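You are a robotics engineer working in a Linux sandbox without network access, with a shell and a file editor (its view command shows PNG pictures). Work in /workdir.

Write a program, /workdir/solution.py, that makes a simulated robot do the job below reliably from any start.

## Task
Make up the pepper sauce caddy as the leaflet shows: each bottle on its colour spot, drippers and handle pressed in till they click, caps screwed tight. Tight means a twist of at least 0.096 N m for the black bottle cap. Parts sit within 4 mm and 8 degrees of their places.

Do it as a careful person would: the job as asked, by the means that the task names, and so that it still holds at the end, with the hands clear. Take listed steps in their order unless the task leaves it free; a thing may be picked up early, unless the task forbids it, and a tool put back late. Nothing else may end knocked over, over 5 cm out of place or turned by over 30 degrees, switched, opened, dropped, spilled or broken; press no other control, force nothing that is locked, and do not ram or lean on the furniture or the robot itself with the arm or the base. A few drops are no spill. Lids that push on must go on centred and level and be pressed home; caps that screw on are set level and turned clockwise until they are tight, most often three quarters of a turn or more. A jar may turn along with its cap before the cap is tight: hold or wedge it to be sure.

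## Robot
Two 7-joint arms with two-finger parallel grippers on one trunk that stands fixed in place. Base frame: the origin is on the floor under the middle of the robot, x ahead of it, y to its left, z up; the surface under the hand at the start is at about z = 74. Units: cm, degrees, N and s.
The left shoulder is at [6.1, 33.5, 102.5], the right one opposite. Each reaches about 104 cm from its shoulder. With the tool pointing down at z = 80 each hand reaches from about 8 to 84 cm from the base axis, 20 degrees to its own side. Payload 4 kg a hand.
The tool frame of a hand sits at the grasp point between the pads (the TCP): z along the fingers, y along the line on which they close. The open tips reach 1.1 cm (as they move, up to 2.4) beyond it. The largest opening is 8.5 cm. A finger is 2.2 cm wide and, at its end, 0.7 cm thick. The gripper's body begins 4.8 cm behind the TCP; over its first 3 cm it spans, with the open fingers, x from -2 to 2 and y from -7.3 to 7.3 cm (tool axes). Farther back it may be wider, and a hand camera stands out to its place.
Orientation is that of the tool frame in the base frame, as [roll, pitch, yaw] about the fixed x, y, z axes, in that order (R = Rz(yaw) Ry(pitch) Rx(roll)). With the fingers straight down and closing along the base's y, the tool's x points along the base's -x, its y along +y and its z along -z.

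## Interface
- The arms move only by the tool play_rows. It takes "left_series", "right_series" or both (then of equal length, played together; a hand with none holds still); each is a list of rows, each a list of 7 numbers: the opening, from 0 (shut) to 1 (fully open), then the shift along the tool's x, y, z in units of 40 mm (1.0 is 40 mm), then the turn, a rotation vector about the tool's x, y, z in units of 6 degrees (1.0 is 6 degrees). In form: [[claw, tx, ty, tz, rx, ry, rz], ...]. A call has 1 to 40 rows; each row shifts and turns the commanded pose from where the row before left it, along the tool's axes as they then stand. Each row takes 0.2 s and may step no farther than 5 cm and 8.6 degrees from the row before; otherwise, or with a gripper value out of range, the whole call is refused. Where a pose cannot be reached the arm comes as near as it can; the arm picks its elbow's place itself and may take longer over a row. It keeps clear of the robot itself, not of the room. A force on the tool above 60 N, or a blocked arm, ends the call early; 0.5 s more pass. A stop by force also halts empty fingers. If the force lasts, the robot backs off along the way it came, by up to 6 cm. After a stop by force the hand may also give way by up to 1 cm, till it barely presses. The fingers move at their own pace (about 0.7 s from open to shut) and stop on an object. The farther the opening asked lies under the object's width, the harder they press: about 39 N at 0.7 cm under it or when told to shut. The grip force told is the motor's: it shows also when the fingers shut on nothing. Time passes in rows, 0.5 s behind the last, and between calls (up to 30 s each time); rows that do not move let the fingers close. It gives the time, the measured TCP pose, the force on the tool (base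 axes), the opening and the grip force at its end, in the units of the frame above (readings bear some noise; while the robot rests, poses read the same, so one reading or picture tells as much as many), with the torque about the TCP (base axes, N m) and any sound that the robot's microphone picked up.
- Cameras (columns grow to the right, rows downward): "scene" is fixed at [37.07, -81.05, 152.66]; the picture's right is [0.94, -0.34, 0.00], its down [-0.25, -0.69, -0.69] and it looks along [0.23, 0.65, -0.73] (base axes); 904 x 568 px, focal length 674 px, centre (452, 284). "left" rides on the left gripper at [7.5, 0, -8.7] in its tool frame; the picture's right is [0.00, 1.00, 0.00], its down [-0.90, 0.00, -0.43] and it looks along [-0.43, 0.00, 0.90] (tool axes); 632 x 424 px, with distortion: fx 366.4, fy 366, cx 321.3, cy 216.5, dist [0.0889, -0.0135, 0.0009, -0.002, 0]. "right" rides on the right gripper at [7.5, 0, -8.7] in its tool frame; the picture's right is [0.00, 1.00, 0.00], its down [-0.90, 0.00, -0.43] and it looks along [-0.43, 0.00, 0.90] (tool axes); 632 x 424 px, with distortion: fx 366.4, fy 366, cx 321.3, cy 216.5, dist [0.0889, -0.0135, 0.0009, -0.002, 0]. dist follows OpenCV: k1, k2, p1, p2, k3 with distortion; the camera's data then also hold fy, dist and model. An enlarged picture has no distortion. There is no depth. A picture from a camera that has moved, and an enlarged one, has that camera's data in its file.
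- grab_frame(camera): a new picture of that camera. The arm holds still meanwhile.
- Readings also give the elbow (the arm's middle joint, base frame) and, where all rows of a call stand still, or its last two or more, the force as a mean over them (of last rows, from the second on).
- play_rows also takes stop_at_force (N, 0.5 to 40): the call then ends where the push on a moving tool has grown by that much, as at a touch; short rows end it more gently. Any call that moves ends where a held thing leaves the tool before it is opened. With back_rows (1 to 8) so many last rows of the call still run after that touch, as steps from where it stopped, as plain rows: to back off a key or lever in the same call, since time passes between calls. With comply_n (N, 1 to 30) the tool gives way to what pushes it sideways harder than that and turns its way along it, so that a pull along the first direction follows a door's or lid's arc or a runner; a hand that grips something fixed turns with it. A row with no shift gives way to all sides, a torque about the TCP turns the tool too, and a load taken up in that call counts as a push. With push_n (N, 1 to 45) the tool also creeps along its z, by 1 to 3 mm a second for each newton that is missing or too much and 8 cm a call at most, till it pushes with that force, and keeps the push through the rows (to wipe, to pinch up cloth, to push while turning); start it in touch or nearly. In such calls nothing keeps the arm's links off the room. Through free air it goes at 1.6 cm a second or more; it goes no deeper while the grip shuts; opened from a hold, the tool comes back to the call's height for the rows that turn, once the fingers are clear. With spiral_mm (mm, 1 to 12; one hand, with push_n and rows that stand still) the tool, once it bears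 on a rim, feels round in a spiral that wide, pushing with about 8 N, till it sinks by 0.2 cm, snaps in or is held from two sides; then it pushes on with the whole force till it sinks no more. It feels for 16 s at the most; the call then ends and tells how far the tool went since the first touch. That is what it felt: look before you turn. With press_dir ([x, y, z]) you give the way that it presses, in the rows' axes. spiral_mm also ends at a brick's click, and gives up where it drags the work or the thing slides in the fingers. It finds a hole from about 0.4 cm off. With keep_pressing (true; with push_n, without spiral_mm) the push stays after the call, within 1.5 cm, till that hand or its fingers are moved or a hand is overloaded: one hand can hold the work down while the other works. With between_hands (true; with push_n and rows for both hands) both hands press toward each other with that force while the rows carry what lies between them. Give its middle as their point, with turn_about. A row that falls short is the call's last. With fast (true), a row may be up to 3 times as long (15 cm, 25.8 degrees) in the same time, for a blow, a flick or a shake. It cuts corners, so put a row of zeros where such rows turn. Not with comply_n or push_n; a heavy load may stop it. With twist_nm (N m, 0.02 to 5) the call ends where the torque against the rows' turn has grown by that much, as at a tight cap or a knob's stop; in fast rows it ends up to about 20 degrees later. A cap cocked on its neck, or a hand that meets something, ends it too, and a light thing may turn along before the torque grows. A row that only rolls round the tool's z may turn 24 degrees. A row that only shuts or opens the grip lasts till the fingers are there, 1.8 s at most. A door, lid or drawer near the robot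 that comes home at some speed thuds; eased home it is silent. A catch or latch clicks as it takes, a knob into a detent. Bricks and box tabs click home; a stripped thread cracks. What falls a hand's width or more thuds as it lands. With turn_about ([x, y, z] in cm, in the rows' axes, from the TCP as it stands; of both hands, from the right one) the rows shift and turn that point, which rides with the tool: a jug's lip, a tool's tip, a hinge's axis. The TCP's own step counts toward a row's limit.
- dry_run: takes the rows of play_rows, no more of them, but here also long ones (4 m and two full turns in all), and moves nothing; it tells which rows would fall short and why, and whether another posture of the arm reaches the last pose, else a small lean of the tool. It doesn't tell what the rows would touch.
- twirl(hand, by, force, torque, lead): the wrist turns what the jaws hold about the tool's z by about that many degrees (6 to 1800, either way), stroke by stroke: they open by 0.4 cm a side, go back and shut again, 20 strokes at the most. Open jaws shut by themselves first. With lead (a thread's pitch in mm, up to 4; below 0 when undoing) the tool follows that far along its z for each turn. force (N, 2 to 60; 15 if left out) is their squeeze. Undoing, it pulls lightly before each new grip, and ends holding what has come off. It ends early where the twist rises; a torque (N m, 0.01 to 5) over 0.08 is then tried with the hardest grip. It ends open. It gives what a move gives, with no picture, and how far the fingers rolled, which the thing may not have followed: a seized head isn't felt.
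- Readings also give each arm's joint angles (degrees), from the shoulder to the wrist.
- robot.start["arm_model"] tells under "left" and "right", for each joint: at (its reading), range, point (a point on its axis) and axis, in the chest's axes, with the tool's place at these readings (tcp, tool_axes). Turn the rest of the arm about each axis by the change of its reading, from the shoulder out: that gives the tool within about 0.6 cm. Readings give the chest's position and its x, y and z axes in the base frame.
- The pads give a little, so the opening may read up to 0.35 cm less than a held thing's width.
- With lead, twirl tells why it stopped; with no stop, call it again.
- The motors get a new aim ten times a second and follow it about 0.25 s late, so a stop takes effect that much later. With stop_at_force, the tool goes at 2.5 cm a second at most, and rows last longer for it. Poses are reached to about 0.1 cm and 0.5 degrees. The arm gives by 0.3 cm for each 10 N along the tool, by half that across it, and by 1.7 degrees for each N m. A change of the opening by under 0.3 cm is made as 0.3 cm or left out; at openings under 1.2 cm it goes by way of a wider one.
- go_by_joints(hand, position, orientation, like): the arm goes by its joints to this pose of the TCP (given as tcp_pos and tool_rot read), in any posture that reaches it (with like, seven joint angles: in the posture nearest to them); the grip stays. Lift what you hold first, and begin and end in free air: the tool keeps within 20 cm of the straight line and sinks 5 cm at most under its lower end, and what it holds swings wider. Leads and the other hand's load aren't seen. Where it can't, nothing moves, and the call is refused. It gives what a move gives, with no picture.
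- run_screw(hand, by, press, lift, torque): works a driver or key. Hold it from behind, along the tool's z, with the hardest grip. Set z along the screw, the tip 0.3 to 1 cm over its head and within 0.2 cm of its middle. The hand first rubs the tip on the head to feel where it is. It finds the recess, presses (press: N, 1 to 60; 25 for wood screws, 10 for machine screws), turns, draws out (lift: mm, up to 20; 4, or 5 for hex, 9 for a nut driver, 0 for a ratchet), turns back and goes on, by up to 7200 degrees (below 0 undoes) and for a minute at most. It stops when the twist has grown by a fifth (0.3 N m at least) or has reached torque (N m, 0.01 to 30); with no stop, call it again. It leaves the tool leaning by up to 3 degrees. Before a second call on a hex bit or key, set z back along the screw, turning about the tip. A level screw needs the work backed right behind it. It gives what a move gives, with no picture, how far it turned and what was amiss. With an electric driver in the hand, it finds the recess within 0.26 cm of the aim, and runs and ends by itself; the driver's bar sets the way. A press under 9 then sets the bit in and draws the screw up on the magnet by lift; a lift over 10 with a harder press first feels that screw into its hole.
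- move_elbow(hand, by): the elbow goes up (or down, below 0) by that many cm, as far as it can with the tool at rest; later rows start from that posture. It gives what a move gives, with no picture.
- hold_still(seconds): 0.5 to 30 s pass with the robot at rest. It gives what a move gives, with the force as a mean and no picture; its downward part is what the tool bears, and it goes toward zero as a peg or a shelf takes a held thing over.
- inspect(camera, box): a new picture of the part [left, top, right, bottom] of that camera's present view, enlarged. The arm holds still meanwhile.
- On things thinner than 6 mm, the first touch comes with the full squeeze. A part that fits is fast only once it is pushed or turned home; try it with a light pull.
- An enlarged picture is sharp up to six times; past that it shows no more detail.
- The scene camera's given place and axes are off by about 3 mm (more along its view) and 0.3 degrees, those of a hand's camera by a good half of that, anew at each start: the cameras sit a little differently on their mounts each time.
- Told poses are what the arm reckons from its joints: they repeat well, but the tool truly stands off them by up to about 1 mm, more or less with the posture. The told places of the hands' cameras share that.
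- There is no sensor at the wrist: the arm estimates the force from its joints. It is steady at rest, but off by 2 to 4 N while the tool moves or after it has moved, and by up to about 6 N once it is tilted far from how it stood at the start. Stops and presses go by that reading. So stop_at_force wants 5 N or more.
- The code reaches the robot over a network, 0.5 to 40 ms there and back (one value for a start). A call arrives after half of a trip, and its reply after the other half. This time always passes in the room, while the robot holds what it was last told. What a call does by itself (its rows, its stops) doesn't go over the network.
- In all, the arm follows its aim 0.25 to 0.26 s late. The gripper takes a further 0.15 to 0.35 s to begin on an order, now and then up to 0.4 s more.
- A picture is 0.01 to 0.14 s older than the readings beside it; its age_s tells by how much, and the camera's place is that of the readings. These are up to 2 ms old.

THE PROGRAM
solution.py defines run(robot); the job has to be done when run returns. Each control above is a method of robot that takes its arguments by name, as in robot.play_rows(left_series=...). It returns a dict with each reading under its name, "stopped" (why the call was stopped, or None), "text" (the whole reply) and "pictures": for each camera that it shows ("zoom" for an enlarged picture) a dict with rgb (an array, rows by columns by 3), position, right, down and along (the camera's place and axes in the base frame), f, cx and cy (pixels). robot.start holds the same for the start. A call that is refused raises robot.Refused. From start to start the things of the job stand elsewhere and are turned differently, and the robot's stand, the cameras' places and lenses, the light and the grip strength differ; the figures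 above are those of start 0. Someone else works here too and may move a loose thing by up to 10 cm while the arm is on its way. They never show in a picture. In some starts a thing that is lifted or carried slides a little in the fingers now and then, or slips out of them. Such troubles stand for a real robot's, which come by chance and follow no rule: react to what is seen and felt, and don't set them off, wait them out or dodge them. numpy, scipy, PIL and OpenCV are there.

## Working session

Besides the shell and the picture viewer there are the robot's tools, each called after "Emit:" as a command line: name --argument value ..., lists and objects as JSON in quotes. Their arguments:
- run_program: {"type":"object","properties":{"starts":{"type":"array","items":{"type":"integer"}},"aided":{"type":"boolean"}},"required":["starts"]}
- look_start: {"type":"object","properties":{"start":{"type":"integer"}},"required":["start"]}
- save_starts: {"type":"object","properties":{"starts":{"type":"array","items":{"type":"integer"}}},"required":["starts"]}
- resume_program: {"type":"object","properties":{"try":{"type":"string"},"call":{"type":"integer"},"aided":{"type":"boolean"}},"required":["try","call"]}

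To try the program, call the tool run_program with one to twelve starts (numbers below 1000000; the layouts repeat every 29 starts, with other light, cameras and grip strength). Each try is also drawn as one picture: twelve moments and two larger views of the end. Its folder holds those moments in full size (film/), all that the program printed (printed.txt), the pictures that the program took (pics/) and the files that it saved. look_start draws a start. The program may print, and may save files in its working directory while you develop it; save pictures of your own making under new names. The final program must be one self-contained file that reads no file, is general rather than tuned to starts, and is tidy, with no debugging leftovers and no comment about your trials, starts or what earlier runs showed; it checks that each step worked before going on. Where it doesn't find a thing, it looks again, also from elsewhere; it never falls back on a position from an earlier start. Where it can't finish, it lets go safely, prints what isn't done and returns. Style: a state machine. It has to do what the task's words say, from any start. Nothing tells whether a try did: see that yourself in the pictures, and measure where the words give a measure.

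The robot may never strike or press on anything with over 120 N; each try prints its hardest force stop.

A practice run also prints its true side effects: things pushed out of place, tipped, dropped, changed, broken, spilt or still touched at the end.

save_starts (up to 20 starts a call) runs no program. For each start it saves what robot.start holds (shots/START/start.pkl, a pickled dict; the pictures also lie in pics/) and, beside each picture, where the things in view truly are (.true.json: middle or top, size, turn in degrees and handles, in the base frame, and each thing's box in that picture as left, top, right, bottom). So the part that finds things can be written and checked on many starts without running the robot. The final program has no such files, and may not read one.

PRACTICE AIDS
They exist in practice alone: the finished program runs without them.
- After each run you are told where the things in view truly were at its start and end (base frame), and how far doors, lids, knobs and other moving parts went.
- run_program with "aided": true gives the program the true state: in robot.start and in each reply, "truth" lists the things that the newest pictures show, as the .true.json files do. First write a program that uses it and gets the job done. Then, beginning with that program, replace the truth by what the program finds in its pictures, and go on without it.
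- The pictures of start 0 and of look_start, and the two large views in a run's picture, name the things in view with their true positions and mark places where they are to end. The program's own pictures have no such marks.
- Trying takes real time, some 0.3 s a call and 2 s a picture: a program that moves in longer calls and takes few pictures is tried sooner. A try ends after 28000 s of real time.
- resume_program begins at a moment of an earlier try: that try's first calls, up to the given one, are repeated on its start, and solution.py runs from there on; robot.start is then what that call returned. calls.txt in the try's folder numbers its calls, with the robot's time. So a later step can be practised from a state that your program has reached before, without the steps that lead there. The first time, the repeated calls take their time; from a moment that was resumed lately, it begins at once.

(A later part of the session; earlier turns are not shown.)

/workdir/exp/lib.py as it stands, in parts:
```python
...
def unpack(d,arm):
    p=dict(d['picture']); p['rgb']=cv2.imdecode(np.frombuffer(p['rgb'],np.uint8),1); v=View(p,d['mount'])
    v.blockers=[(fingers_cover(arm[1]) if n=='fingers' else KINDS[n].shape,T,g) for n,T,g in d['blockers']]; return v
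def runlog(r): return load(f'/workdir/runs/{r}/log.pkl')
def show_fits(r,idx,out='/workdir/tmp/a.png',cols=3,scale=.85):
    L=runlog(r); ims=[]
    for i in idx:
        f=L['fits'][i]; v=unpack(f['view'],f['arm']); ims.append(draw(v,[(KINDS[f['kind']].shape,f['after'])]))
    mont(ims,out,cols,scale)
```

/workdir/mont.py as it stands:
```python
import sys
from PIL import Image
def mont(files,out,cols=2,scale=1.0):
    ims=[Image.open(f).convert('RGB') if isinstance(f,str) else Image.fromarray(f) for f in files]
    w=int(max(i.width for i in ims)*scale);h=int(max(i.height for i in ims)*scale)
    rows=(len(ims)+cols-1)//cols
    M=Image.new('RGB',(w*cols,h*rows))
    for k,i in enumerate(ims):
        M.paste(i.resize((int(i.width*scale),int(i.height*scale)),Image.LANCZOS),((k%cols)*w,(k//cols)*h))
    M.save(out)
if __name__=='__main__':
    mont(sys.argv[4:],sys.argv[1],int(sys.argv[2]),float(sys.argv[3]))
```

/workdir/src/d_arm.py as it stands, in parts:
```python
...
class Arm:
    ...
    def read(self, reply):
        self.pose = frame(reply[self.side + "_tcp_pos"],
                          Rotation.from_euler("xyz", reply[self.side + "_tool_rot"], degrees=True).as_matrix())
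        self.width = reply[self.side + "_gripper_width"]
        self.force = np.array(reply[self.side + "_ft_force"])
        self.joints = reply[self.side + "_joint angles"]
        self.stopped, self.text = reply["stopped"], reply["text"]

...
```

```bash
cd /workdir && cat exp/dev.py exp/lib.py lg.sh build.py exp/fake.py
```

```text
# ---------------- development logging only ----------------
import pickle, traceback, time
np.set_printoptions(precision=2, suppress=True, linewidth=200)
_L = dict(calls=0, clock=0, truth=[], fits=[], job=None, seen=set(), states=[])
_F = []
def log(*a):
    if not _F: _F.append(open("log.txt", "w"))
    print(f"[{_L['calls']} {_L['clock']:.0f}s]", *a, file=_F[0], flush=True)
_STD = ("clock", "left_", "right_", "chest", "left joints", "right joints")
_call = Arm.call
def call(self, control, **k):
    _L["calls"] += 1
    r = _call(self, control, **k)
    _L["clock"] = r.get("clock", _L["clock"])
    if "truth" in r: _L["truth"] = r["truth"]
    if control not in ("inspect", "grab_frame"):
        extra = [l for l in r["text"].split("\n") if not l.startswith(_STD)]
        opts = {a: b for a, b in k.items() if "series" not in a and a != "hand"}
        if extra or r["stopped"] or control != "play_rows" or (opts and _L["state"] != "take"):
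            off = self.pose[:3, 3] - self.aim[:3, 3]
            log("    ", control, opts, "off", off, "F", self.force, "T", np.array(r[self.side + "_ft_torque"]), "w", self.width, "|", r["stopped"], "|", " / ".join(extra)[:400])
    return r
Arm.call = call
_NAMES = {id(k.shape): k.name for k in [CADDY, RACK, STRIP, LEAFLET, LONG, SHORT, HANDLE, DRIPPER, CAP, *BOTTLES.values()]}
_View_init = View.__init__
def _vi(self, picture, mount=np.eye(4)):
    _View_init(self, picture, mount); self.picture, self.mount = picture, mount
View.__init__ = _vi
def _pack(v):
    p = dict(v.picture); p["rgb"] = cv2.imencode(".png", p["rgb"])[1].tobytes()
    return dict(picture=p, mount=v.mount, blockers=[(_NAMES.get(id(s), "fingers"), T, g) for s, T, g in v.blockers])
_look = Arm.look
def look(self, points=None):
    v = _look(self, points); v.arm = (self.pose, self.width); _L["view"] = v; _L.setdefault("views", []).append(v); return v
Arm.look = look
def _true_of(pose):
    best = None
    for t in _L["truth"]:
        d = np.array([t["centre"][0], t["centre"][1], t["foot_top_z"][0]]) - pose[:3, 3]
        if best is None or norm(d) < norm(best[0]): best = (d, t)
    return "" if best is None else f"true {best[1]['name'][:9]} d{best[0]} yaw{wrap(best[1]['yaw'] - heading(pose), 90):.0f} tilt{best[1]['tilt']}"
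def _six(d): return np.concatenate([d[:3, 3], rotation_vector(d)])
def _keep(tag, thing, before, after, support):
    v = _L["view"]
    _L["fits"].append(dict(tag=tag, call=_L["calls"], state=_L["state"], kind=thing.kind.name, before=before, after=after, support=support, view=_pack(v), arm=v.arm, truth=_L["truth"]))
_sight = Job.sight
def sight(self, thing, *a, **k):
    before = thing.pose; r = _sight(self, thing, *a, **k)
    log(f"   #{len(_L['fits'])} see {thing.kind.name} sup {r[0]:.2f}", _six(inverse(before) @ r[1]), _true_of(r[1]))
    _keep("see", thing, before, r[1], r[0]); return r
Job.sight = sight
_sl = Job.sight_load
def sight_load(self, *a, **k):
    part = self.arm.held; before = part.local; r = _sl(self, *a, **k); T = self.arm.pose
    d = np.concatenate([r[1][:3, 3] - before[:3, 3], rotation_vector(r[1] @ inverse(before))])
    log(f"   #{len(_L['fits'])} load {part.kind.name} sup {r[0]:.2f}", d, _true_of(T @ r[1]))
    _keep("load", part, T @ before, T @ r[1], r[0]); return r
Job.sight_load = sight_load
def _wrap_state(name):
    f = getattr(Job, name)
    def g(self, *a):
        _L["state"] = name; c0 = _L["calls"]
        if name == "plan": _L["states"].append((c0, _snapshot(self)))
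        if name == "recover": log("TROUBLE", *a)
        r = f(self, *a)
        note = ""
        if name == "plan" and self.steps and self.grasp:
            note = f"== {self.step.name}: {self.grasp.arm.side} lean {lean(self.grasp.grip):.0f} at {self.step.part.pose[:2, 3]}"
        if name in ("insert", "press", "screw") and self.steps and self.arm.held:
            note = f"left {_six(inverse(self.seat_pose()) @ self.step.part.pose)} misses {self.misses}"
        if name == "take": note = f"w {self.arm.width} F {self.arm.force}"
        if note or name in ("survey", "finish"): log(name, note)
        return r
    g.__name__ = name
    setattr(Job, name, g)
for _n in [n for n in "survey plan approach take carry aim insert press screw release check finish recover search".split() if hasattr(Job, n)]: _wrap_state(_n)
_KINDS = {k.name: k for k in [CADDY, RACK, STRIP, LEAFLET, LONG, SHORT, HANDLE, DRIPPER, CAP, *BOTTLES.values()]}
class _P(pickle.Pickler):
    def persistent_id(self, o):
        if isinstance(o, Kind): return ("kind", o.name)
        if isinstance(o, Arm): return ("arm", o.side)
        if isinstance(o, type) and o.__name__ in ("Thing", "Step", "Grasp"): return ("class", o.__name__)
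def _snapshot(job):
    idx = {id(t): i for i, t in enumerate(job.things)}
    conv = lambda v: ("thing", idx[id(v)]) if isinstance(v, Thing) else ("kind", v.name) if isinstance(v, Kind) else ("arm", v.side) if isinstance(v, Arm) else ("array", v.tolist()) if isinstance(v, np.ndarray) else ("plain", v)
    return dict(things=[{a: conv(b) for a, b in vars(t).items()} for t in job.things], steps=[{a: conv(b) for a, b in vars(s).items()} for s in job.steps],
                arm=job.arm.side, arms={a.side: (a.camera.tolist(), a.mount.tolist()) for a in job.arms})
_L["state"] = ""
def run(robot):
    job = _L["job"] = Job(robot); t0 = time.time()
    try:
        job.run()
    except Exception:
        log(traceback.format_exc()); print(traceback.format_exc()[-600:])
    finally:
        log("END real", round(time.time() - t0), "left", [s.name for s in job.steps])
        pickle.dump(dict(fits=_L["fits"], states=_L["states"], survey=[(_pack(v), v.arm) for v in _L.get("views", [])[:8]]), open("log.pkl", "wb"))
import glob,json,pickle,sys
for _f in sorted(glob.glob('/workdir/src/[a-z]_*.py')): exec(compile(open(_f).read(),_f,'exec'))
exec(open('/workdir/exp/dims.py').read())
from PIL import Image
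sys.path.insert(0,'/workdir')
from mont import mont
np.set_printoptions(precision=2,suppress=True,linewidth=170)
def start(s): return load(f'/workdir/shots/{s}/start.pkl')
def truth(s):
    th={}
    for c in ('scene','left','right'):
        for t in json.load(open(f'/workdir/shots/{s}/pics/000_{c}.true.json'))['things']: th[(t['name'],tuple(t['centre']))]=t
    return list(th.values())
def survey_views(s):
    d=load(glob.glob(f'/workdir/runs/*_start{s}/survey.pkl')[0]); out=[]
    for p,m,T,w in d['views']:
        v=View(p,m); v.blockers.append((fingers_cover(w),T,0.15)); out.append(v)
    return out,list(d['truth'].values())
def tpose(t): return shift(t['centre'][0],t['centre'][1],t['foot_top_z'][0])@turn(z=t['yaw'])
SURV=[0,1,2,3,4,5,6,7,9,11,12,13]
KINDS={k.name:k for k in [CADDY,RACK,STRIP,LEAFLET,LONG,SHORT,HANDLE,DRIPPER,CAP,*BOTTLES.values()]}
NAME={'gift caddy':CADDY,'short dark divider':RACK,'dripper rack':STRIP,'white dripper':DRIPPER,'black bottle cap':CAP,**{c+' sauce bottle':BOTTLES[c] for c in COLOURS}}
def unpack(d,arm):
    p=dict(d['picture']); p['rgb']=cv2.imdecode(np.frombuffer(p['rgb'],np.uint8),1); v=View(p,d['mount'])
    v.blockers=[(fingers_cover(arm[1]) if n=='fingers' else KINDS[n].shape,T,g) for n,T,g in d['blockers']]; return v
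def runlog(r): return load(f'/workdir/runs/{r}/log.pkl')
def show_fits(r,idx,out='/workdir/tmp/a.png',cols=3,scale=.85):
    L=runlog(r); ims=[]
    for i in idx:
        f=L['fits'][i]; v=unpack(f['view'],f['arm']); ims.append(draw(v,[(KINDS[f['kind']].shape,f['after'])]))
    mont(ims,out,cols,scale)
#!/bin/bash
# lg.sh run from to : compact log
sed -E 's/; the commanded pose (is now the measured one|now lies on the row.s line, as far along as the tool got)//g; s/play_rows //; s/stop_at_force/saf/; s/stopped in row ([0-9]+) \([a-z]+ hand\): the force on the tool changed by as much as was asked/STOP\1/g; s/\[ +/[/g; s/ +/ /g; s/-0\. /0 /g; s/ 0\. / 0 /g; s/ \| None \|//' runs/$1/log.txt | sed -n "${2:-1},${3:-\$}p" | cut -c1-${4:-260}
"usage: build.py [dev files...]  -> solution.py (src/*.py, then the dev files)"
import glob,sys
parts=sorted(glob.glob('/workdir/src/[a-z]_*.py'))+sys.argv[1:]
open('/workdir/solution.py','w').write(''.join(open(p).read() for p in parts))
compile(open('/workdir/solution.py').read(),'solution.py','exec')
"kinematic dry run of the planner on true layouts (no pictures, no physics)"
exec(open('/workdir/exp/lib.py').read())
import time
NAME={'gift caddy':CADDY,'short dark divider':RACK,'dripper rack':STRIP,'white dripper':DRIPPER,'black bottle cap':CAP,**{c+' sauce bottle':BOTTLES[c] for c in COLOURS}}
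LEAF={0:(86,-21,16),1:(89,-17,-5),2:(88,-2,17),3:(83,-7,-12),4:(87,-6,6),5:(87,-14,-3),6:(86,-15,13),7:(79,-16,-6),9:(93,-8,-1),11:(83,-2,-15),12:(84,-4,-11),13:(90,6,3)}
class R: 
    class Refused(Exception): pass
ROWS=[0]
def follow(a,path,**o):
    ROWS[0]+=len(path)+2.5
    for p,q in zip([a.aim]+path,path):
        d=inverse(p)@q; assert norm(d[:3,3])<5 and norm(rotation_vector(d))<8.6,(norm(d[:3,3]),norm(rotation_vector(d)))
    tw=[a.posture(p) for p in path]
    if max(t[0] for t in tw)>a.reach+.6 or max(t[3] for t in tw)>113 or (max(abs(t[4]) for t in tw[2:]+[tw[-1]])>150 and ROWS[0]>130): print('   ! path',np.abs(tw).max(0))
    a.aim=a.pose=path[-1]; a.joints=[0,20,0,80,0,80,-a.roll_sense*a.posture(a.pose)[4]]
    a.width=a.opening if not a.held else a.held.kind.width; return True
Arm.follow=follow; Arm.unwind=lambda a,p:None; Arm.calibrate=lambda a:None; Arm.look=lambda a,p=None:None; Arm.call=lambda *a,**k:None
def so(a,w): a.opening=w; a.width=max(w,J.step.kind.width)
Arm.set_opening=so
Job.sight=lambda j,t,s,p=None:(1,t.pose); Job.sight_load=lambda j:(1,j.arm.held.local)
class Survey:
    def __init__(s,v): pass
    def explain(s,t): pass
    def find(s,k):
        if k is LEAFLET: x,y,a=LEAF.get(S,(88,-10,0)); return shift(x,y,74)@turn(z=a)
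        for t in TR:
            if NAME.get(t['name']) is k: TR.remove(t); p=tpose(t); p[2,3]=74; return p
        if k is STRIP: return shift(65,-37,74)@turn(z=90)
    def spots(s,c): return {k:np.array([a*2.7,b*2.7,.8]) for k,(a,b) in dict(green=(-1,1),brown=(1,1),red=(-1,-1),yellow=(1,-1)).items()}
op=Job.plan
def plan(j):
    t=time.time(); r=op(j)
    if j.steps:
        g=j.grasp; OUT.append(f"{j.step.kind.name[:3]}:{g.arm.side[0]}{lean(g.grip):.0f}/{g.strain():.1f}/{g.crowding(j.obstacles()):.1f}"+(f"({time.time()-t:.0f}s)" if time.time()-t>3 else '')+(f"->{j.seat[:2,3]}" if j.step.kind is CADDY else ''))
    return r
Job.plan=plan
for S in map(int,sys.argv[1:]):
    r=R(); r.start=start(S); TR=survey_views(S)[1] if S in SURV else truth(S); OUT=[]; ROWS[0]=0
    J=Job(r); t0=time.time(); J.run(); print(S,' '.join(OUT),f'rows {ROWS[0]*.2:.0f}s cpu {time.time()-t0:.0f}')
```

```bash
cd /workdir && ls runs runs/008_start4 && ./lg.sh 008_start4 1 400 200 | tail -75
```

```text
runs:
002_start0
003_start0
004_start2
005_start2
005_start4
006_start0
006_start1
006_start11
006_start12
006_start13
006_start2
006_start3
006_start4
006_start5
006_start6
006_start7
006_start9
007_start0
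007_start11
007_start13
007_start4
008_start0
008_start13
008_start4

runs/008_start4:
calls.txt
film
film.png
log.pkl
log.txt
pics
printed.txt
solution.py
[244 463s] {'saf': 8} off [0 0.03 1.55] F [-0.1 -0.2 -1.1] T [-0.11 -0.1 0.13] w 2.89 | STOP12 | STOP12
[244 463s] insert left [0.04 0.02 1.25 0.3 -0.02 0.13] misses 0
[245 525s] twirl {'by': 900, 'force': 20, 'torque': 0.15, 'lead': 3} off [-0.07 -0.06 -0.53] F [1.1 0.7 -2.5] T [-0.28 0.06 -0.03] w 4.29 fingers rolled: 820.0 / strokes: 6
[245 525s] screw left [-0.09 -0.17 0.72 -0.21 0.1 -99.77] misses 0
[248 527s] #55 see cap sup 0.68 [-0.08 -0.11 -0.35 0 -0.03 0 ] true black bot d[-0.08 0 0.19] yaw-43 tilt0
[248 527s] plan == cap of the yellow bottle: right lean 0 at [55.75 -33.41]
[252 543s] #56 see cap sup 0.86 [0.01 0.15 -0.18 0 0 0. ] true black bot d[0.04 -0.25 0.18] yaw36 tilt0
[256 550s] take w 2.92 F [-0.3 0 -1.1]
[258 554s] #57 load cap sup 0.64 [-0.17 -0.08 0.01 0.01 -0.26 0 ] true black bot d[0.31 -0.21 0.22] yaw37 tilt0
[259 554s] #58 see dripper sup 0.76 [-0.05 0.09 -0.01 0 0 0 ] true white dri d[0.11 -0.24 0.03] yaw29 tilt0
[261 558s] {'saf': 8} off [0.06 0.02 2.34] F [0. -1.1 0.1] T [0.07 -0.03 0.05] w 2.92 | STOP10 | STOP10
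[262 560s] insert left [-0.05 -0.01 6.62 -0.29 -0.18 0.35] misses 1
[263 560s] #59 load cap sup 0.85 [0.01 -0.06 -0.02 -0.03 0.1 0 ] true black bot d[0.2 -0.26 0.19] yaw36 tilt0
[264 560s] #60 see dripper sup 0.80 [0. 0.01 -0.01 0 0 0. ] true white dri d[0.1 -0.25 0.04] yaw29 tilt0
[266 565s] {'saf': 8} off [0 0.02 1.55] F [0. -0.7 0.4] T [0.1 0.04 0.08] w 2.92 | STOP12 | STOP12
[266 565s] insert left [0.02 -0.01 1.24 -0.48 -0.26 0.35] misses 1
[267 635s] twirl {'by': 900, 'force': 20, 'torque': 0.15, 'lead': 3} off [-0.05 0.08 -0.53] F [0.5 -1.1 0.8] T [-0.01 -0.08 -0.09] w 4.45 | the twist at the wrist rose to the torque asked for | finger
[267 635s] screw left [0.2 -0.11 0.72 -0.12 -0.72 -72.55] misses 1
[270 637s] #61 see cap sup 0.77 [0.15 0.07 -0.34 0.01 0.08 0 ] true black bot d[-0.08 -0.19 0.18] yaw-7 tilt0
[270 637s] plan == cap of the red bottle: right lean 0 at [62.87 6.37]
[272 642s] #62 see cap sup 0.82 [-0.09 0.1 -0.19 0 0 0 ] true black bot d[0.12 -0.27 0.19] yaw-17 tilt0
[276 649s] take w 2.89 F [-0.3 -1.1 0.4]
[278 652s] #63 load cap sup 0.73 [-0.16 -0.07 -0.2 -0.01 -0.26 0 ] true black bot d[0.19 -0.24 0.12] yaw-16 tilt0
[279 652s] #64 see dripper sup 0.80 [-0.2 0.01 0 0 0 0 ] true white dri d[0.07 -0.25 0.04] yaw31 tilt0
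[283 658s] {'saf': 8} off [0.08 0.03 2.37] F [0.2 0.3 1.1] T [-0.14 -0.08 -0.03] w 2.85 | STOP10 | STOP10
[284 659s] insert left [-0.01 -0.1 6.72 0.3 0.12 0.11] misses 1
[285 659s] #65 load cap sup 0.85 [0.01 -0.05 0.01 -0.03 0 0 ] true black bot d[0.15 -0.28 0.12] yaw-16 tilt0
[286 659s] #66 see dripper sup 0.80 [0.03 0.02 -0.02 0 0 0 ] true white dri d[0.04 -0.24 0.06] yaw31 tilt0
[288 663s] {'saf': 8} off [0.03 -0.03 2.39] F [-0.2 -0.6 1.4] T [-0.08 -0.19 0.06] w 2.85 | STOP10 | STOP10
[289 665s] insert left [-0.1 -0.05 6.67 -0.19 -0.06 -0.5 ] misses 2
[290 665s] #67 load cap sup 0.91 [0.02 0.02 -0.03 0.02 -0.07 0 ] true black bot d[0.14 -0.29 0.15] yaw-15 tilt0
[291 665s] #68 see dripper sup 0.80 [-0.04 -0.02 0 0 0 0 ] true white dri d[0.08 -0.25 0.06] yaw31 tilt0
[293 670s] {'saf': 8} off [0.03 0 0.61] F [0.1 -1.1 1.3] T [0.06 -0.01 -0.03] w 2.85 | STOP17 | STOP17
[293 670s] insert left [0.04 0.08 0.31 0.04 -0.11 -0.49] misses 2
[294 740s] twirl {'by': 900, 'force': 20, 'torque': 0.15, 'lead': 3} off [0.02 -0.12 -0.51] F [1.2 -0.2 0.1] T [-0.06 0.01 0.01] w 4.29 | the twist at the wrist rose to the torque asked for | fingers 
[294 740s] screw left [-0.02 -0.13 -0.2 -0.12 -0.07 50.3 ] misses 2
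[297 742s] #69 see cap sup 0.87 [-0.09 -0.01 -0.36 -0.07 -0.11 0 ] true black bot d[0.27 -0.16 0.22] yaw-24 tilt0
[297 742s] plan == handle: left lean 20 at [81.79 29.28]
[301 756s] #70 see handle sup 0.76 [-0.04 0.03 -0.08 -0.41 0 0.08] true caddy han d[0.07 -0.12 0.08] yaw0 tilt0
[305 762s] take w 1.76 F [-1.4 -0.8 -3.1]
[307 768s] #71 load handle sup 0.59 [-0.04 0.22 -0.22 -1.01 0.27 0 ] true caddy han d[0.54 0.03 0.06] yaw0 tilt3
[308 768s] #72 see caddy sup 0.76 [-0.01 0.14 0.02 0 0 -2.88] true gift cadd d[-0.06 -0.09 0.03] yaw0 tilt0
[310 769s] #73 load handle sup 0.64 [-0.05 0.08 -0.12 -0.33 -0.59 0 ] true caddy han d[0.56 -0.14 0 ] yaw-0 tilt4
[311 769s] #74 see caddy sup 0.81 [0. 0 0. 0 0 0.] true gift cadd d[-0.06 -0.09 0.03] yaw0 tilt0
[314 773s] {'saf': 8} off [0.06 -0.08 2.89] F [0.5 0.4 -0.7] T [-0.17 -0.02 -0.06] w 1.76 | STOP10 | STOP10
[315 774s] insert left [0.02 -0.03 3.75 -0.14 -0.2 0.09] misses 1
[316 774s] #75 load handle sup 0.65 [-0.08 -0.05 -0.03 0.22 -0.24 0 ] true caddy han d[0.43 -0.15 -0.07] yaw-0 tilt4
[317 774s] #76 see caddy sup 0.82 [-0.01 0.02 0.01 0 0 -0.01] true gift cadd d[-0.04 -0.08 0.01] yaw0 tilt0
[323 780s] {'saf': 8} off [-0.03 0.08 2.91] F [0.5 -1.9 -0.6] T [0.36 0 0.08] w 1.76 | STOP9 | STOP9
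[324 781s] insert left [0.02 0.02 3.82 0.08 0.02 0.19] misses 2
[325 781s] #77 load handle sup 0.63 [-0.04 0.26 -0.13 -1.2 -0.2 -0.03] true caddy han d[0.73 -0.2 -0.14] yaw-0 tilt4
[326 781s] #78 see caddy sup 0.79 [-0.01 -0.02 0.02 0 0 -0.01] true gift cadd d[-0.06 -0.07 0 ] yaw0 tilt0
[331 786s] {'saf': 8} off [0.01 -0.12 2.9 ] F [1.1 -0.6 -2.7] T [-0.07 -0.04 0.02] w 1.76 | STOP10 | STOP10
[332 787s] insert left [-0.12 -0.11 3.77 -0.33 0.2 -0.12] misses 3
[333 787s] #79 load handle sup 0.60 [-0.12 -0.29 0.12 1.26 -0.49 0.01] true caddy han d[0.23 -0.21 -0.07] yaw0 tilt4
[334 787s] #80 see caddy sup 0.83 [-0.01 0.02 -0.01 0 0 0 ] true gift cadd d[-0.04 -0.06 0.01] yaw0 tilt0
[340 793s] {'saf': 8} off [-0.03 0.1 2.9 ] F [-0.3 -0.7 -1. ] T [0. -0.15 0.18] w 1.76 | STOP9 | STOP9
[341 794s] insert left [0.16 -0.03 3.82 -0.07 -0.35 0.07] misses 4
[342 794s] #81 load handle sup 0.71 [0.2 0.04 0.01 -0.17 0.82 0.01] true caddy han d[0.42 0.19 -0.09] yaw0 tilt3
[343 794s] #82 see caddy sup 0.78 [-0.01 -0.03 -0.01 0 0 0 ] true gift cadd d[-0.06 -0.06 0.01] yaw0 tilt0
[347 799s] {'saf': 8} off [-0.01 -0.02 2.96] F [-0.8 -0.2 -2.2] T [-0.26 -0.29 0.02] w 1.76 | STOP9 | STOP9
[348 800s] insert left [0.02 0.01 3.74 0.26 -0.11 0.27] misses 5
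[349 800s] #83 load handle sup 0.65 [-0.18 -0.02 -0.04 0.06 -0.7 -0.01] true caddy han d[0.32 -0.22 -0.06] yaw-0 tilt4
[350 800s] #84 see caddy sup 0.80 [0.04 -0.01 0 0 0 0 ] true gift cadd d[-0.08 -0.09 0.01] yaw0 tilt0
[356 806s] {'saf': 8} off [-0.07 -0.04 2.91] F [1.8 -0.3 -4.7] T [-0.08 -0.12 0.04] w 1.76 | STOP9 | STOP9
[357 807s] insert left [0 -0.05 3.8 -0.19 0.04 0.03] misses 6
[358 807s] #85 load handle sup 0.65 [-0.07 0.17 -0.13 -0.76 -0.3 -0.01] true caddy han d[0.58 -0.18 -0.05] yaw0 tilt3
[359 807s] #86 see caddy sup 0.80 [-0.02 0.01 0.02 0 0 0.04] true gift cadd d[-0.07 -0.07 0 ] yaw0 tilt0
[363 812s] {'saf': 8} off [-0.03 -0.06 2.97] F [1. -1.1 -3.4] T [0.01 -0.13 0.05] w 1.76 | STOP10 | STOP10
[364 812s] insert left [-0.04 -0.11 3.76 -0.15 0.02 0.11] misses 7
[365 812s] #87 load handle sup 0.66 [-0.08 -0.13 0.04 0.67 -0.26 0.04] true caddy han d[0.3 -0.19 -0.07] yaw-0 tilt4
[366 812s] #88 see caddy sup 0.80 [0 0.02 0 0 0 -0.05] true gift cadd d[-0.05 -0.07 -0.01] yaw0 tilt0
[372 818s] {'saf': 8} off [-0.03 -0.07 2.96] F [-2.9 0.4 -0.4] T [-0.05 -0.39 0.07] w 1.76 | STOP9 | STOP9
[372 818s] TROUBLE the handle does not go in
[372 818s] END real 1951 left ['handle']
```

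View /workdir/start0/pics/000_scene.png

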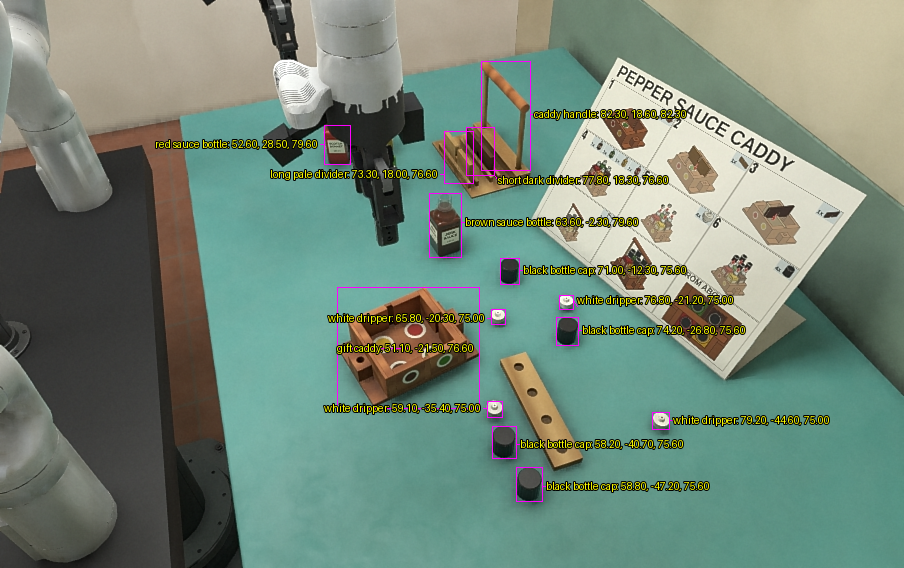

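```bash
cd /workdir && cat exp/dims.py && cat > tmp/x.py <<'E'
exec(open('/workdir/exp/lib.py').read())
show_fits('008_start4',[70,73,74,81],cols=2,scale=1.2)
L=runlog('008_start4')
for i in (70,71,73,81):
    print([t for t in L['fits'][i]['truth'] if 'handle' in t['name']])
E
python3 tmp/x.py
```

```text
"offline: fit dimensions + pose + camera mount together"
import pickle
from scipy.optimize import least_squares
def load(f): return pickle.load(open(f,'rb'))
def draw(view,items,scale=1):
    im=np.ascontiguousarray(view.rgb.astype(np.uint8))
    if scale!=1: im=cv2.resize(im,None,fx=scale,fy=scale,interpolation=cv2.INTER_CUBIC)
    for shape,pose in items:
        eye=apply(inverse(pose),view.eye); l,_=shape.edges(eye); P=apply(pose,l)
        k=view.sees(P)&~shape.hides(l,eye)
        for u in (view.project(P[k])+.5)*scale-.5: cv2.circle(im,(int(u[0]*16),int(u[1]*16)),12,(255,0,255),-1,cv2.LINE_AA,4)
    return im
class FixedShape(Shape):
    "same number of samples whatever the dimensions"
    counts=[]; k=0
    def _along(s,a,b):
        C=FixedShape.counts
        if FixedShape.k>=len(C): C.append(max(1,int(norm(b-a)/s.spacing)))
        n=C[FixedShape.k]; FixedShape.k+=1
        return a+np.outer((np.arange(n)+1)/(n+1),b-a)
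    def ring(s,centre,radius,u=X,v=Y):
        an=np.linspace(0,2*np.pi,36,endpoint=False)[:,None]
        s._add(centre+radius*(np.cos(an)*u+np.sin(an)*v),np.cos(an)*v-np.sin(an)*u)
def dimfit(views,build,dims,free,pose_fn,spans=(.3,.2,.12,.08,.08),mount=True,tol=.03,perview=0.0,sig={}):
    "build(d,cls)->shape ; pose_fn(d,i)->pose ; mount params m0..m5"
    d=dict(dims); FixedShape.counts=[]
    free=list(free)
    if mount:
        for i in range(6): d.setdefault(f'm{i}',0.); free.append(f'm{i}'); sig={**sig,f'm{i}':.25}
    if perview:
        for j in range(len(views)):
            for i in range(3): d.setdefault(f'v{j}_{i}',0.); free.append(f'v{j}_{i}'); sig={**sig,f'v{j}_{i}':perview}
    d0=dict(d)
    def mk(d): FixedShape.k=0; return build(d,FixedShape)
    def setv(d):
        for j,v in enumerate(views):
            if 'm0' in d: v.pose=shift(*[d.get(f'v{j}_{i}',0) for i in range(3)])@v.told@nudge([d[f'm{i}'] for i in range(6)])
    for span in spans:
        setv(d); sh=mk(d); obs=[]
        for j,v in enumerate(views):
            p=EdgeProbe(v,sh,pose_fn(d,j),max(span,.2))
            pull=p.strength*np.exp(-.5*(p.places/(span/2))**2); b=np.arange(p.count),pull.argmax(1)
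            obs.append((p,p.places[b],np.sqrt(p.strength[b])*(pull[b]>.05)))
        def res(x):
            e=dict(d); e.update(zip(free,x)); setv(e); sh=mk(e); out=[]
            for j,(v,(p,pl,w)) in enumerate(zip(views,obs)):
                T=pose_fn(e,j); l=sh.edges(apply(inverse(T),v.eye))[0][p.keep]
                out.append(w*(((v.project(apply(T,l))-p.pixels)*p.normal).sum(1)*p.pixel-pl)/tol)
            return np.concatenate(out+[[(e[k]-(0 if k[0] in 'mv' and k[1].isdigit() else d0[k]))/sig.get(k,1.) for k in free]])
        r=least_squares(res,[d[k] for k in free],loss='cauchy',f_scale=.7,max_nfev=12,diff_step=None)
        d.update(zip(free,r.x)); 
    setv(d); rr=res(r.x); sd=np.sqrt(np.diag(np.linalg.pinv(r.jac.T@r.jac)))
    print('n',len(rr),'med',round(np.median(np.abs(rr[rr!=0]))*tol,4),' '.join(f'{k}={d[k]:.3f}({s:.3f})' for k,s in zip(free,sd) if not (k[0]=='v' and k[1].isdigit())))
    return d,mk(d)
[{'name': 'caddy handle', 'centre': [81.9, 29.2, 82.3], 'size': [16.2, 1.8, 15.9], 'yaw': -104.0, 'tilt': 0, 'foot_top_z': [74.4, 90.3]}]
[{'name': 'caddy handle', 'centre': [53.5, 2.0, 88.8], 'size': [16.2, 1.8, 15.9], 'yaw': -87.0, 'tilt': 3, 'foot_top_z': [80.8, 96.8]}]
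[{'name': 'caddy handle', 'centre': [53.5, 1.8, 86.7], 'size': [16.2, 1.8, 15.9], 'yaw': -90.0, 'tilt': 4, 'foot_top_z': [78.7, 94.7]}]
[{'name': 'caddy handle', 'centre': [53.4, 1.8, 86.6], 'size': [16.2, 1.8, 15.9], 'yaw': -90.0, 'tilt': 3, 'foot_top_z': [78.5, 94.6]}]
```

View /workdir/tmp/a.png

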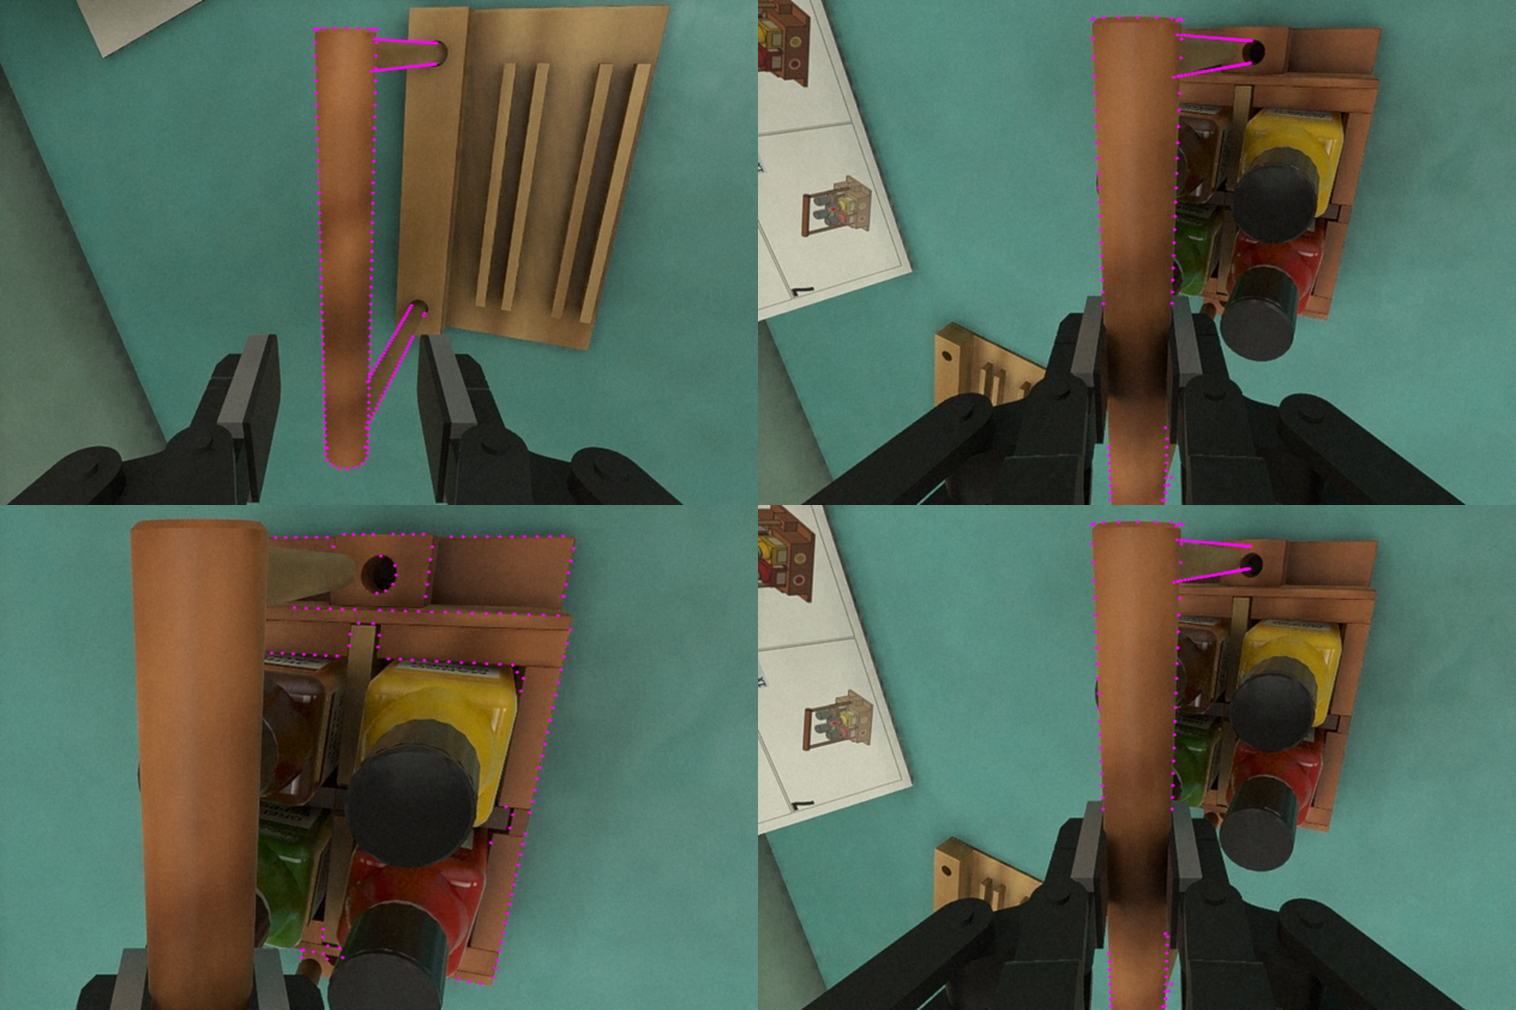

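```bash
cd /workdir && cat > tmp/x.py <<'E'
exec(open('/workdir/exp/lib.py').read())
L=runlog('008_start4')
ims=[]
for i in (72,74):
    f=L['fits'][i]; v=unpack(f['view'],f['arm']); im=v.rgb.astype(np.uint8)
    ims.append(cv2.resize(im[0:140,200:400],None,fx=3.5,fy=3.5,interpolation=cv2.INTER_CUBIC))
    ims.append(cv2.resize(im[284:424,160:360],None,fx=3.5,fy=3.5,interpolation=cv2.INTER_CUBIC))
mont(ims,'tmp/a.png',2,1)
E
python3 tmp/x.py; ls runs/008_start4/film | head -20; ./lg.sh 008_start13 1 60 220
```

```text
00_0s.png
01_36s.png
02_67s.png
03_95s.png
04_125s.png
05_163s.png
06_193s.png
07_241s.png
08_302s.png
09_440s.png
10_635s.png
11_818s.png
[7 18s] go_by_joints {'position': [47.50692486350985, -2.5940844136390995, 108.61745159484626], 'orientation': [-180.0, 1.2722218725854067e-14, -160.00000000000003], 'like': [0, 25, 0, 80, 0, 80, 119.3542757191106]} off 
[17 40s] survey 
[17 40s] plan == long divider: left lean 0 at [60.03 36.47]
[20 57s] #0 see long divider sup 0.67 [-0.03 0.06 -0.04 0.19 0 0.05] true long pale d[-0.19 -0.18 0.04] yaw-0 tilt0
[24 64s] take w 0.81 F [-1.2 0.8 1.3]
[26 69s] #1 load long divider sup 0.68 [0.01 -0.11 0 -0.12 0.31 -0.23] true long pale d[-0.22 0.08 -0.01] yaw-0 tilt1
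[27 69s] #2 see caddy sup 0.84 [-0.12 -0.12 -0.04 0 0 0.1 ] true gift cadd d[-0.28 -0.01 0.04] yaw0 tilt0
[29 72s] {'saf': 8} off [0. 0.01 4.72] F [-1. -1.5 2. ] T [0.15 -0.1 0.29] w 0.81 | STOP9 | STOP9
[30 74s] insert left [0.01 0 6.43 0.02 0.01 -0.28] misses 1
[31 74s] #3 load long divider sup 0.77 [0.06 0 0.01 0.06 0.07 0.07] true long pale d[-0.2 0.03 0.02] yaw-1 tilt0
[32 74s] #4 see caddy sup 0.85 [-0.04 0.02 0.01 0 0. -0.02] true gift cadd d[-0.28 0.03 0.03] yaw0 tilt0
[34 77s] {'saf': 8} off [0.1 -0.05 4.23] F [-0.2 1.8 0.6] T [-0.33 -0.21 0.09] w 0.81 | STOP11 | STOP11
[34 77s] insert left [-0.09 -0.05 3.93 0.05 -0.02 -0.33] misses 1
[37 80s] #5 see long divider sup 0.62 [-0.12 -0.04 0 0.08 -0.1 0.3 ] true gift cadd d[-0.38 0.11 -0.77] yaw-0 tilt0
[37 80s] plan == short divider: left lean 10 at [64.14 34.66]
[39 85s] #6 see short divider sup 0.79 [-0.03 0.07 -0.14 0.33 0 0.11] true short dar d[-0.22 -0.15 0.14] yaw-0 tilt0
[43 95s] take w 0.81 F [0.3 0.6 -0.5]
[45 99s] #7 load short divider sup 0.67 [-0.05 0 0.05 -0.16 -0.34 -0.04] true short dar d[-0.11 -0.03 0.09] yaw-0 tilt0
[46 99s] #8 see caddy sup 0.68 [0.15 -0.09 -0.04 0 0 -0.02] true gift cadd d[-0.27 -0.14 0.07] yaw0 tilt0
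[49 104s] {'saf': 8} off [0.01 0.05 3.8 ] F [0. -0.4 1.3] T [-0.23 0.06 0.3 ] w 0.81 | STOP12 | STOP12
[49 104s] insert left [-0.13 0.02 3.5 -0.05 -0.04 0.17] misses 0
[52 106s] #9 see short divider sup 0.27 [0.02 -0.01 0.03 0.04 0.03 0.23] true long pale d[-0.35 0.56 -0.06] yaw-0 tilt25
[52 106s] plan == brown bottle: left lean 0 at [44.5 44.32]
[54 110s] #10 see brown bottle sup 0.65 [0.01 -0.12 0.01 0 0 0.31] true brown sau d[-0.23 -0.2 -0.01] yaw-0 tilt0
[58 117s] take w 2.12 F [-0.7 -0.7 -1.4]
[60 121s] #11 load brown bottle sup 0.51 [-0.21 -0.08 0.14 0.2 -0.63 3.21] true brown sau d[-0.05 -0.01 0.08] yaw3 tilt1
[61 121s] #12 see caddy sup 0.08 [-0.09 -0.05 -0.03 0 0. 2.46] true long pale d[1.13 -4.39 0.8 ] yaw3 tilt24
[61 121s] TROUBLE the caddy is not where it was
[61 121s] END real 286 left ['brown bottle', 'green bottle', 'yellow bottle', 'red bottle', 'dripper of the brown bottle', 'dripper of the green bottle', 'dripper of the yellow bottle', 'dripper of the red bottle', 'cap 
```

View /workdir/tmp/a.png

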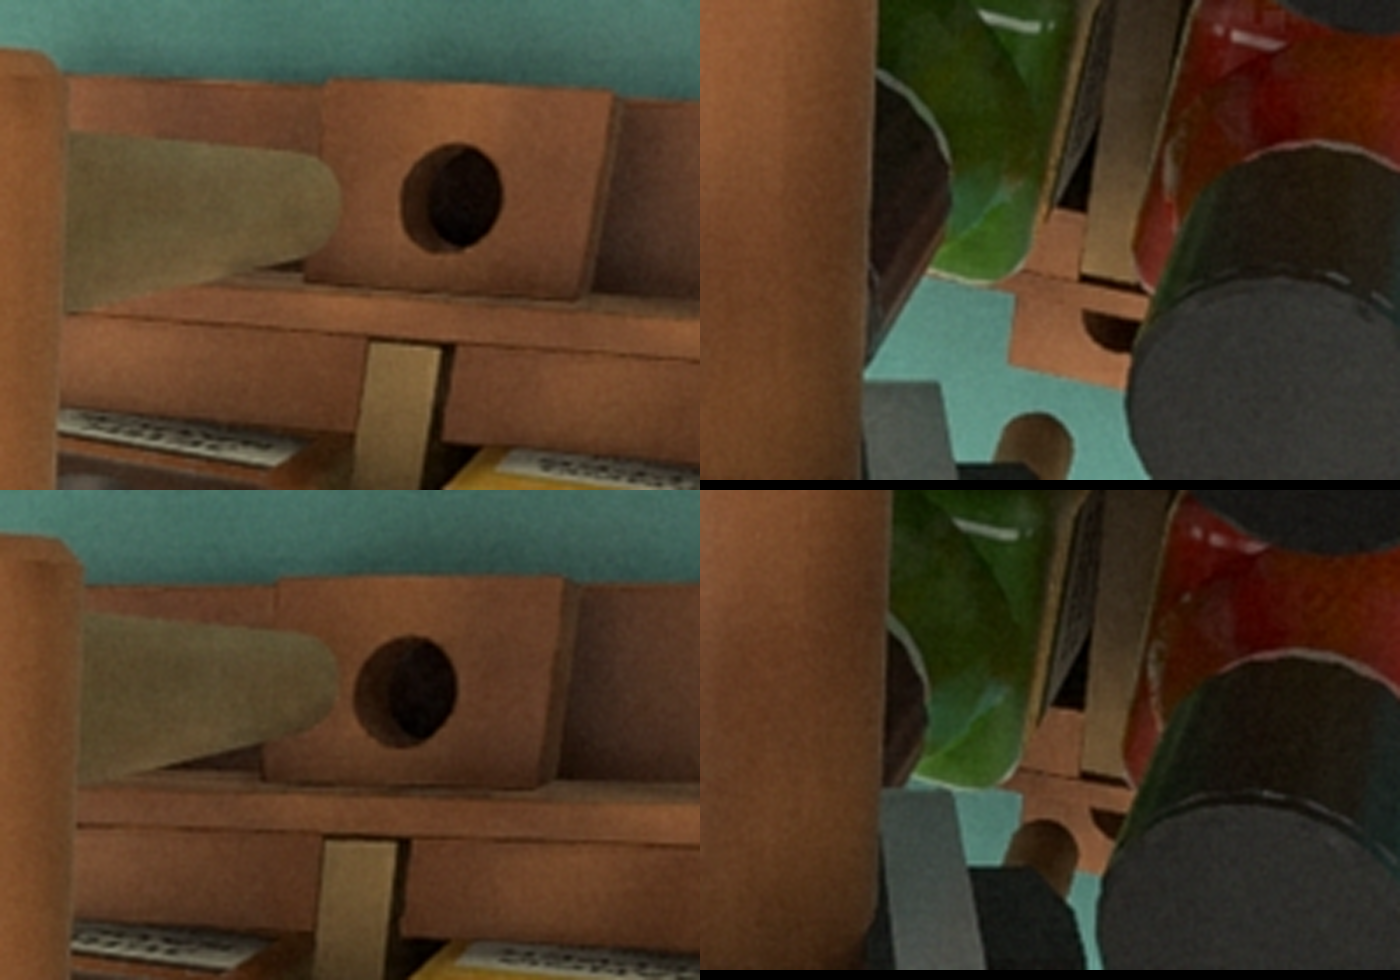

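```bash
cd /workdir && ./lg.sh 008_start0 1 60 330; cat runs/008_start0/printed.txt; tail -8 runs/008_start0/calls.txt | cut -c1-300; cat > tmp/x.py <<'E'
exec(open('/workdir/exp/lib.py').read())
show_fits('008_start13',[1,2,3,4,5,8],cols=3,scale=.9)
E
python3 tmp/x.py
```

```text
[16 36s] survey 
[16 36s] plan == caddy: left lean 0 at [51.01 -21.44]
[18 56s] #0 see caddy sup 0.85 [-0.12 -0.09 -0.15 0 0. -0.09] true gift cadd d[0.19 0.05 0.15] yaw0 tilt0
[22 63s] take w 1.01 F [-0.9 -1.1 -3.2]
[24 66s] #1 load caddy sup 0.82 [-0.08 0.01 -0.01 0.34 0.1 -0.04] true gift cadd d[0.2 -0.03 0.03] yaw0 tilt1
[28 70s] {'saf': 8} off [0.13 0.11 0.41] F [-1.6 -1.3 -0.8] T [0.24 -0.24 -0.01] w 1.01 | STOP8 | STOP8
[28 70s] insert left [0.03 -0.03 -0.1 0.14 0 0.14] misses 0
[31 73s] #2 see caddy sup 0.87 [-0.01 -0.04 -0.11 0.04 0.03 0.15] true gift cadd d[0.2 0.04 0.11] yaw0 tilt0
[31 73s] plan == long divider: left lean 0 at [72.98 18.02]
[33 76s] #3 see long divider sup 0.78 [0.15 0.18 -0.06 -0.71 0 0.05] true long pale d[0.13 0.12 0.06] yaw-0 tilt0
[37 83s] take w 0.81 F [-0.6 0.8 -0.2]
[39 87s] #4 load long divider sup 0.71 [-0.1 0.05 -0.04 0.07 -0.06 0.02] true long pale d[0.2 -0.01 0.1 ] yaw0 tilt0
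[40 87s] #5 see caddy sup 0.83 [0 0.01 -0.01 0 0 0 ] true gift cadd d[0.2 0.03 0.12] yaw0 tilt0
[46 97s] {'saf': 8} off [-0.07 0.03 0.35] F [-0.1 -2.3 1.6] T [0.35 -0.15 -0.08] w 0.81 | STOP23 | STOP23
[46 97s] insert left [0 -0.02 0.05 0.07 -0.03 -0.07] misses 0
[49 99s] #6 see long divider sup 0.91 [-0.06 0 0.1 0.06 0.36 -0.03] true long pale d[0.14 0.02 0.03] yaw0 tilt0
[49 99s] plan == short divider: left lean 0 at [77.47 18.33]
[51 104s] #7 see short divider sup 0.62 [-0.04 0.1 -0.13 0.09 0 -0.05] true short dar d[0.23 -0.08 0.13] yaw0 tilt0
[55 114s] take w 0.81 F [0.5 -0.9 -1.8]
[56 116s] {} off [31.17 25.87 6.13] F [-0.8 -0.7 -2.9] T [0.08 -0.57 -0.08] w 0.0 | stopped in row 7 (left hand): the held thing left the tool | heard: thud / stopped in row 7 (left hand): the held thing left the tool
[56 116s] TROUBLE the left arm was stopped: stopped in row 7 (left hand): the held thing left the tool
[56 116s] END real 261 left ['short divider', 'brown bottle', 'green bottle', 'yellow bottle', 'red bottle', 'dripper of the brown bottle', 'dripper of the green bottle', 'dripper of the yellow bottle', 'dripper of the red bottle', 'cap of the brown bottle', 'cap of the green bottle', 'cap of the yellow bottle', 'cap of the red 
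Not done: the left arm was stopped: stopped in row 7 (left hand): the held thing left the tool; the commanded pose is now the measured one
49 99.4 s inspect
50 104.0 s play_rows
51 104.0 s inspect
52 104.8 s play_rows
53 109.3 s play_rows
54 110.6 s play_rows
55 113.5 s play_rows
56 115.6 s play_rows
```

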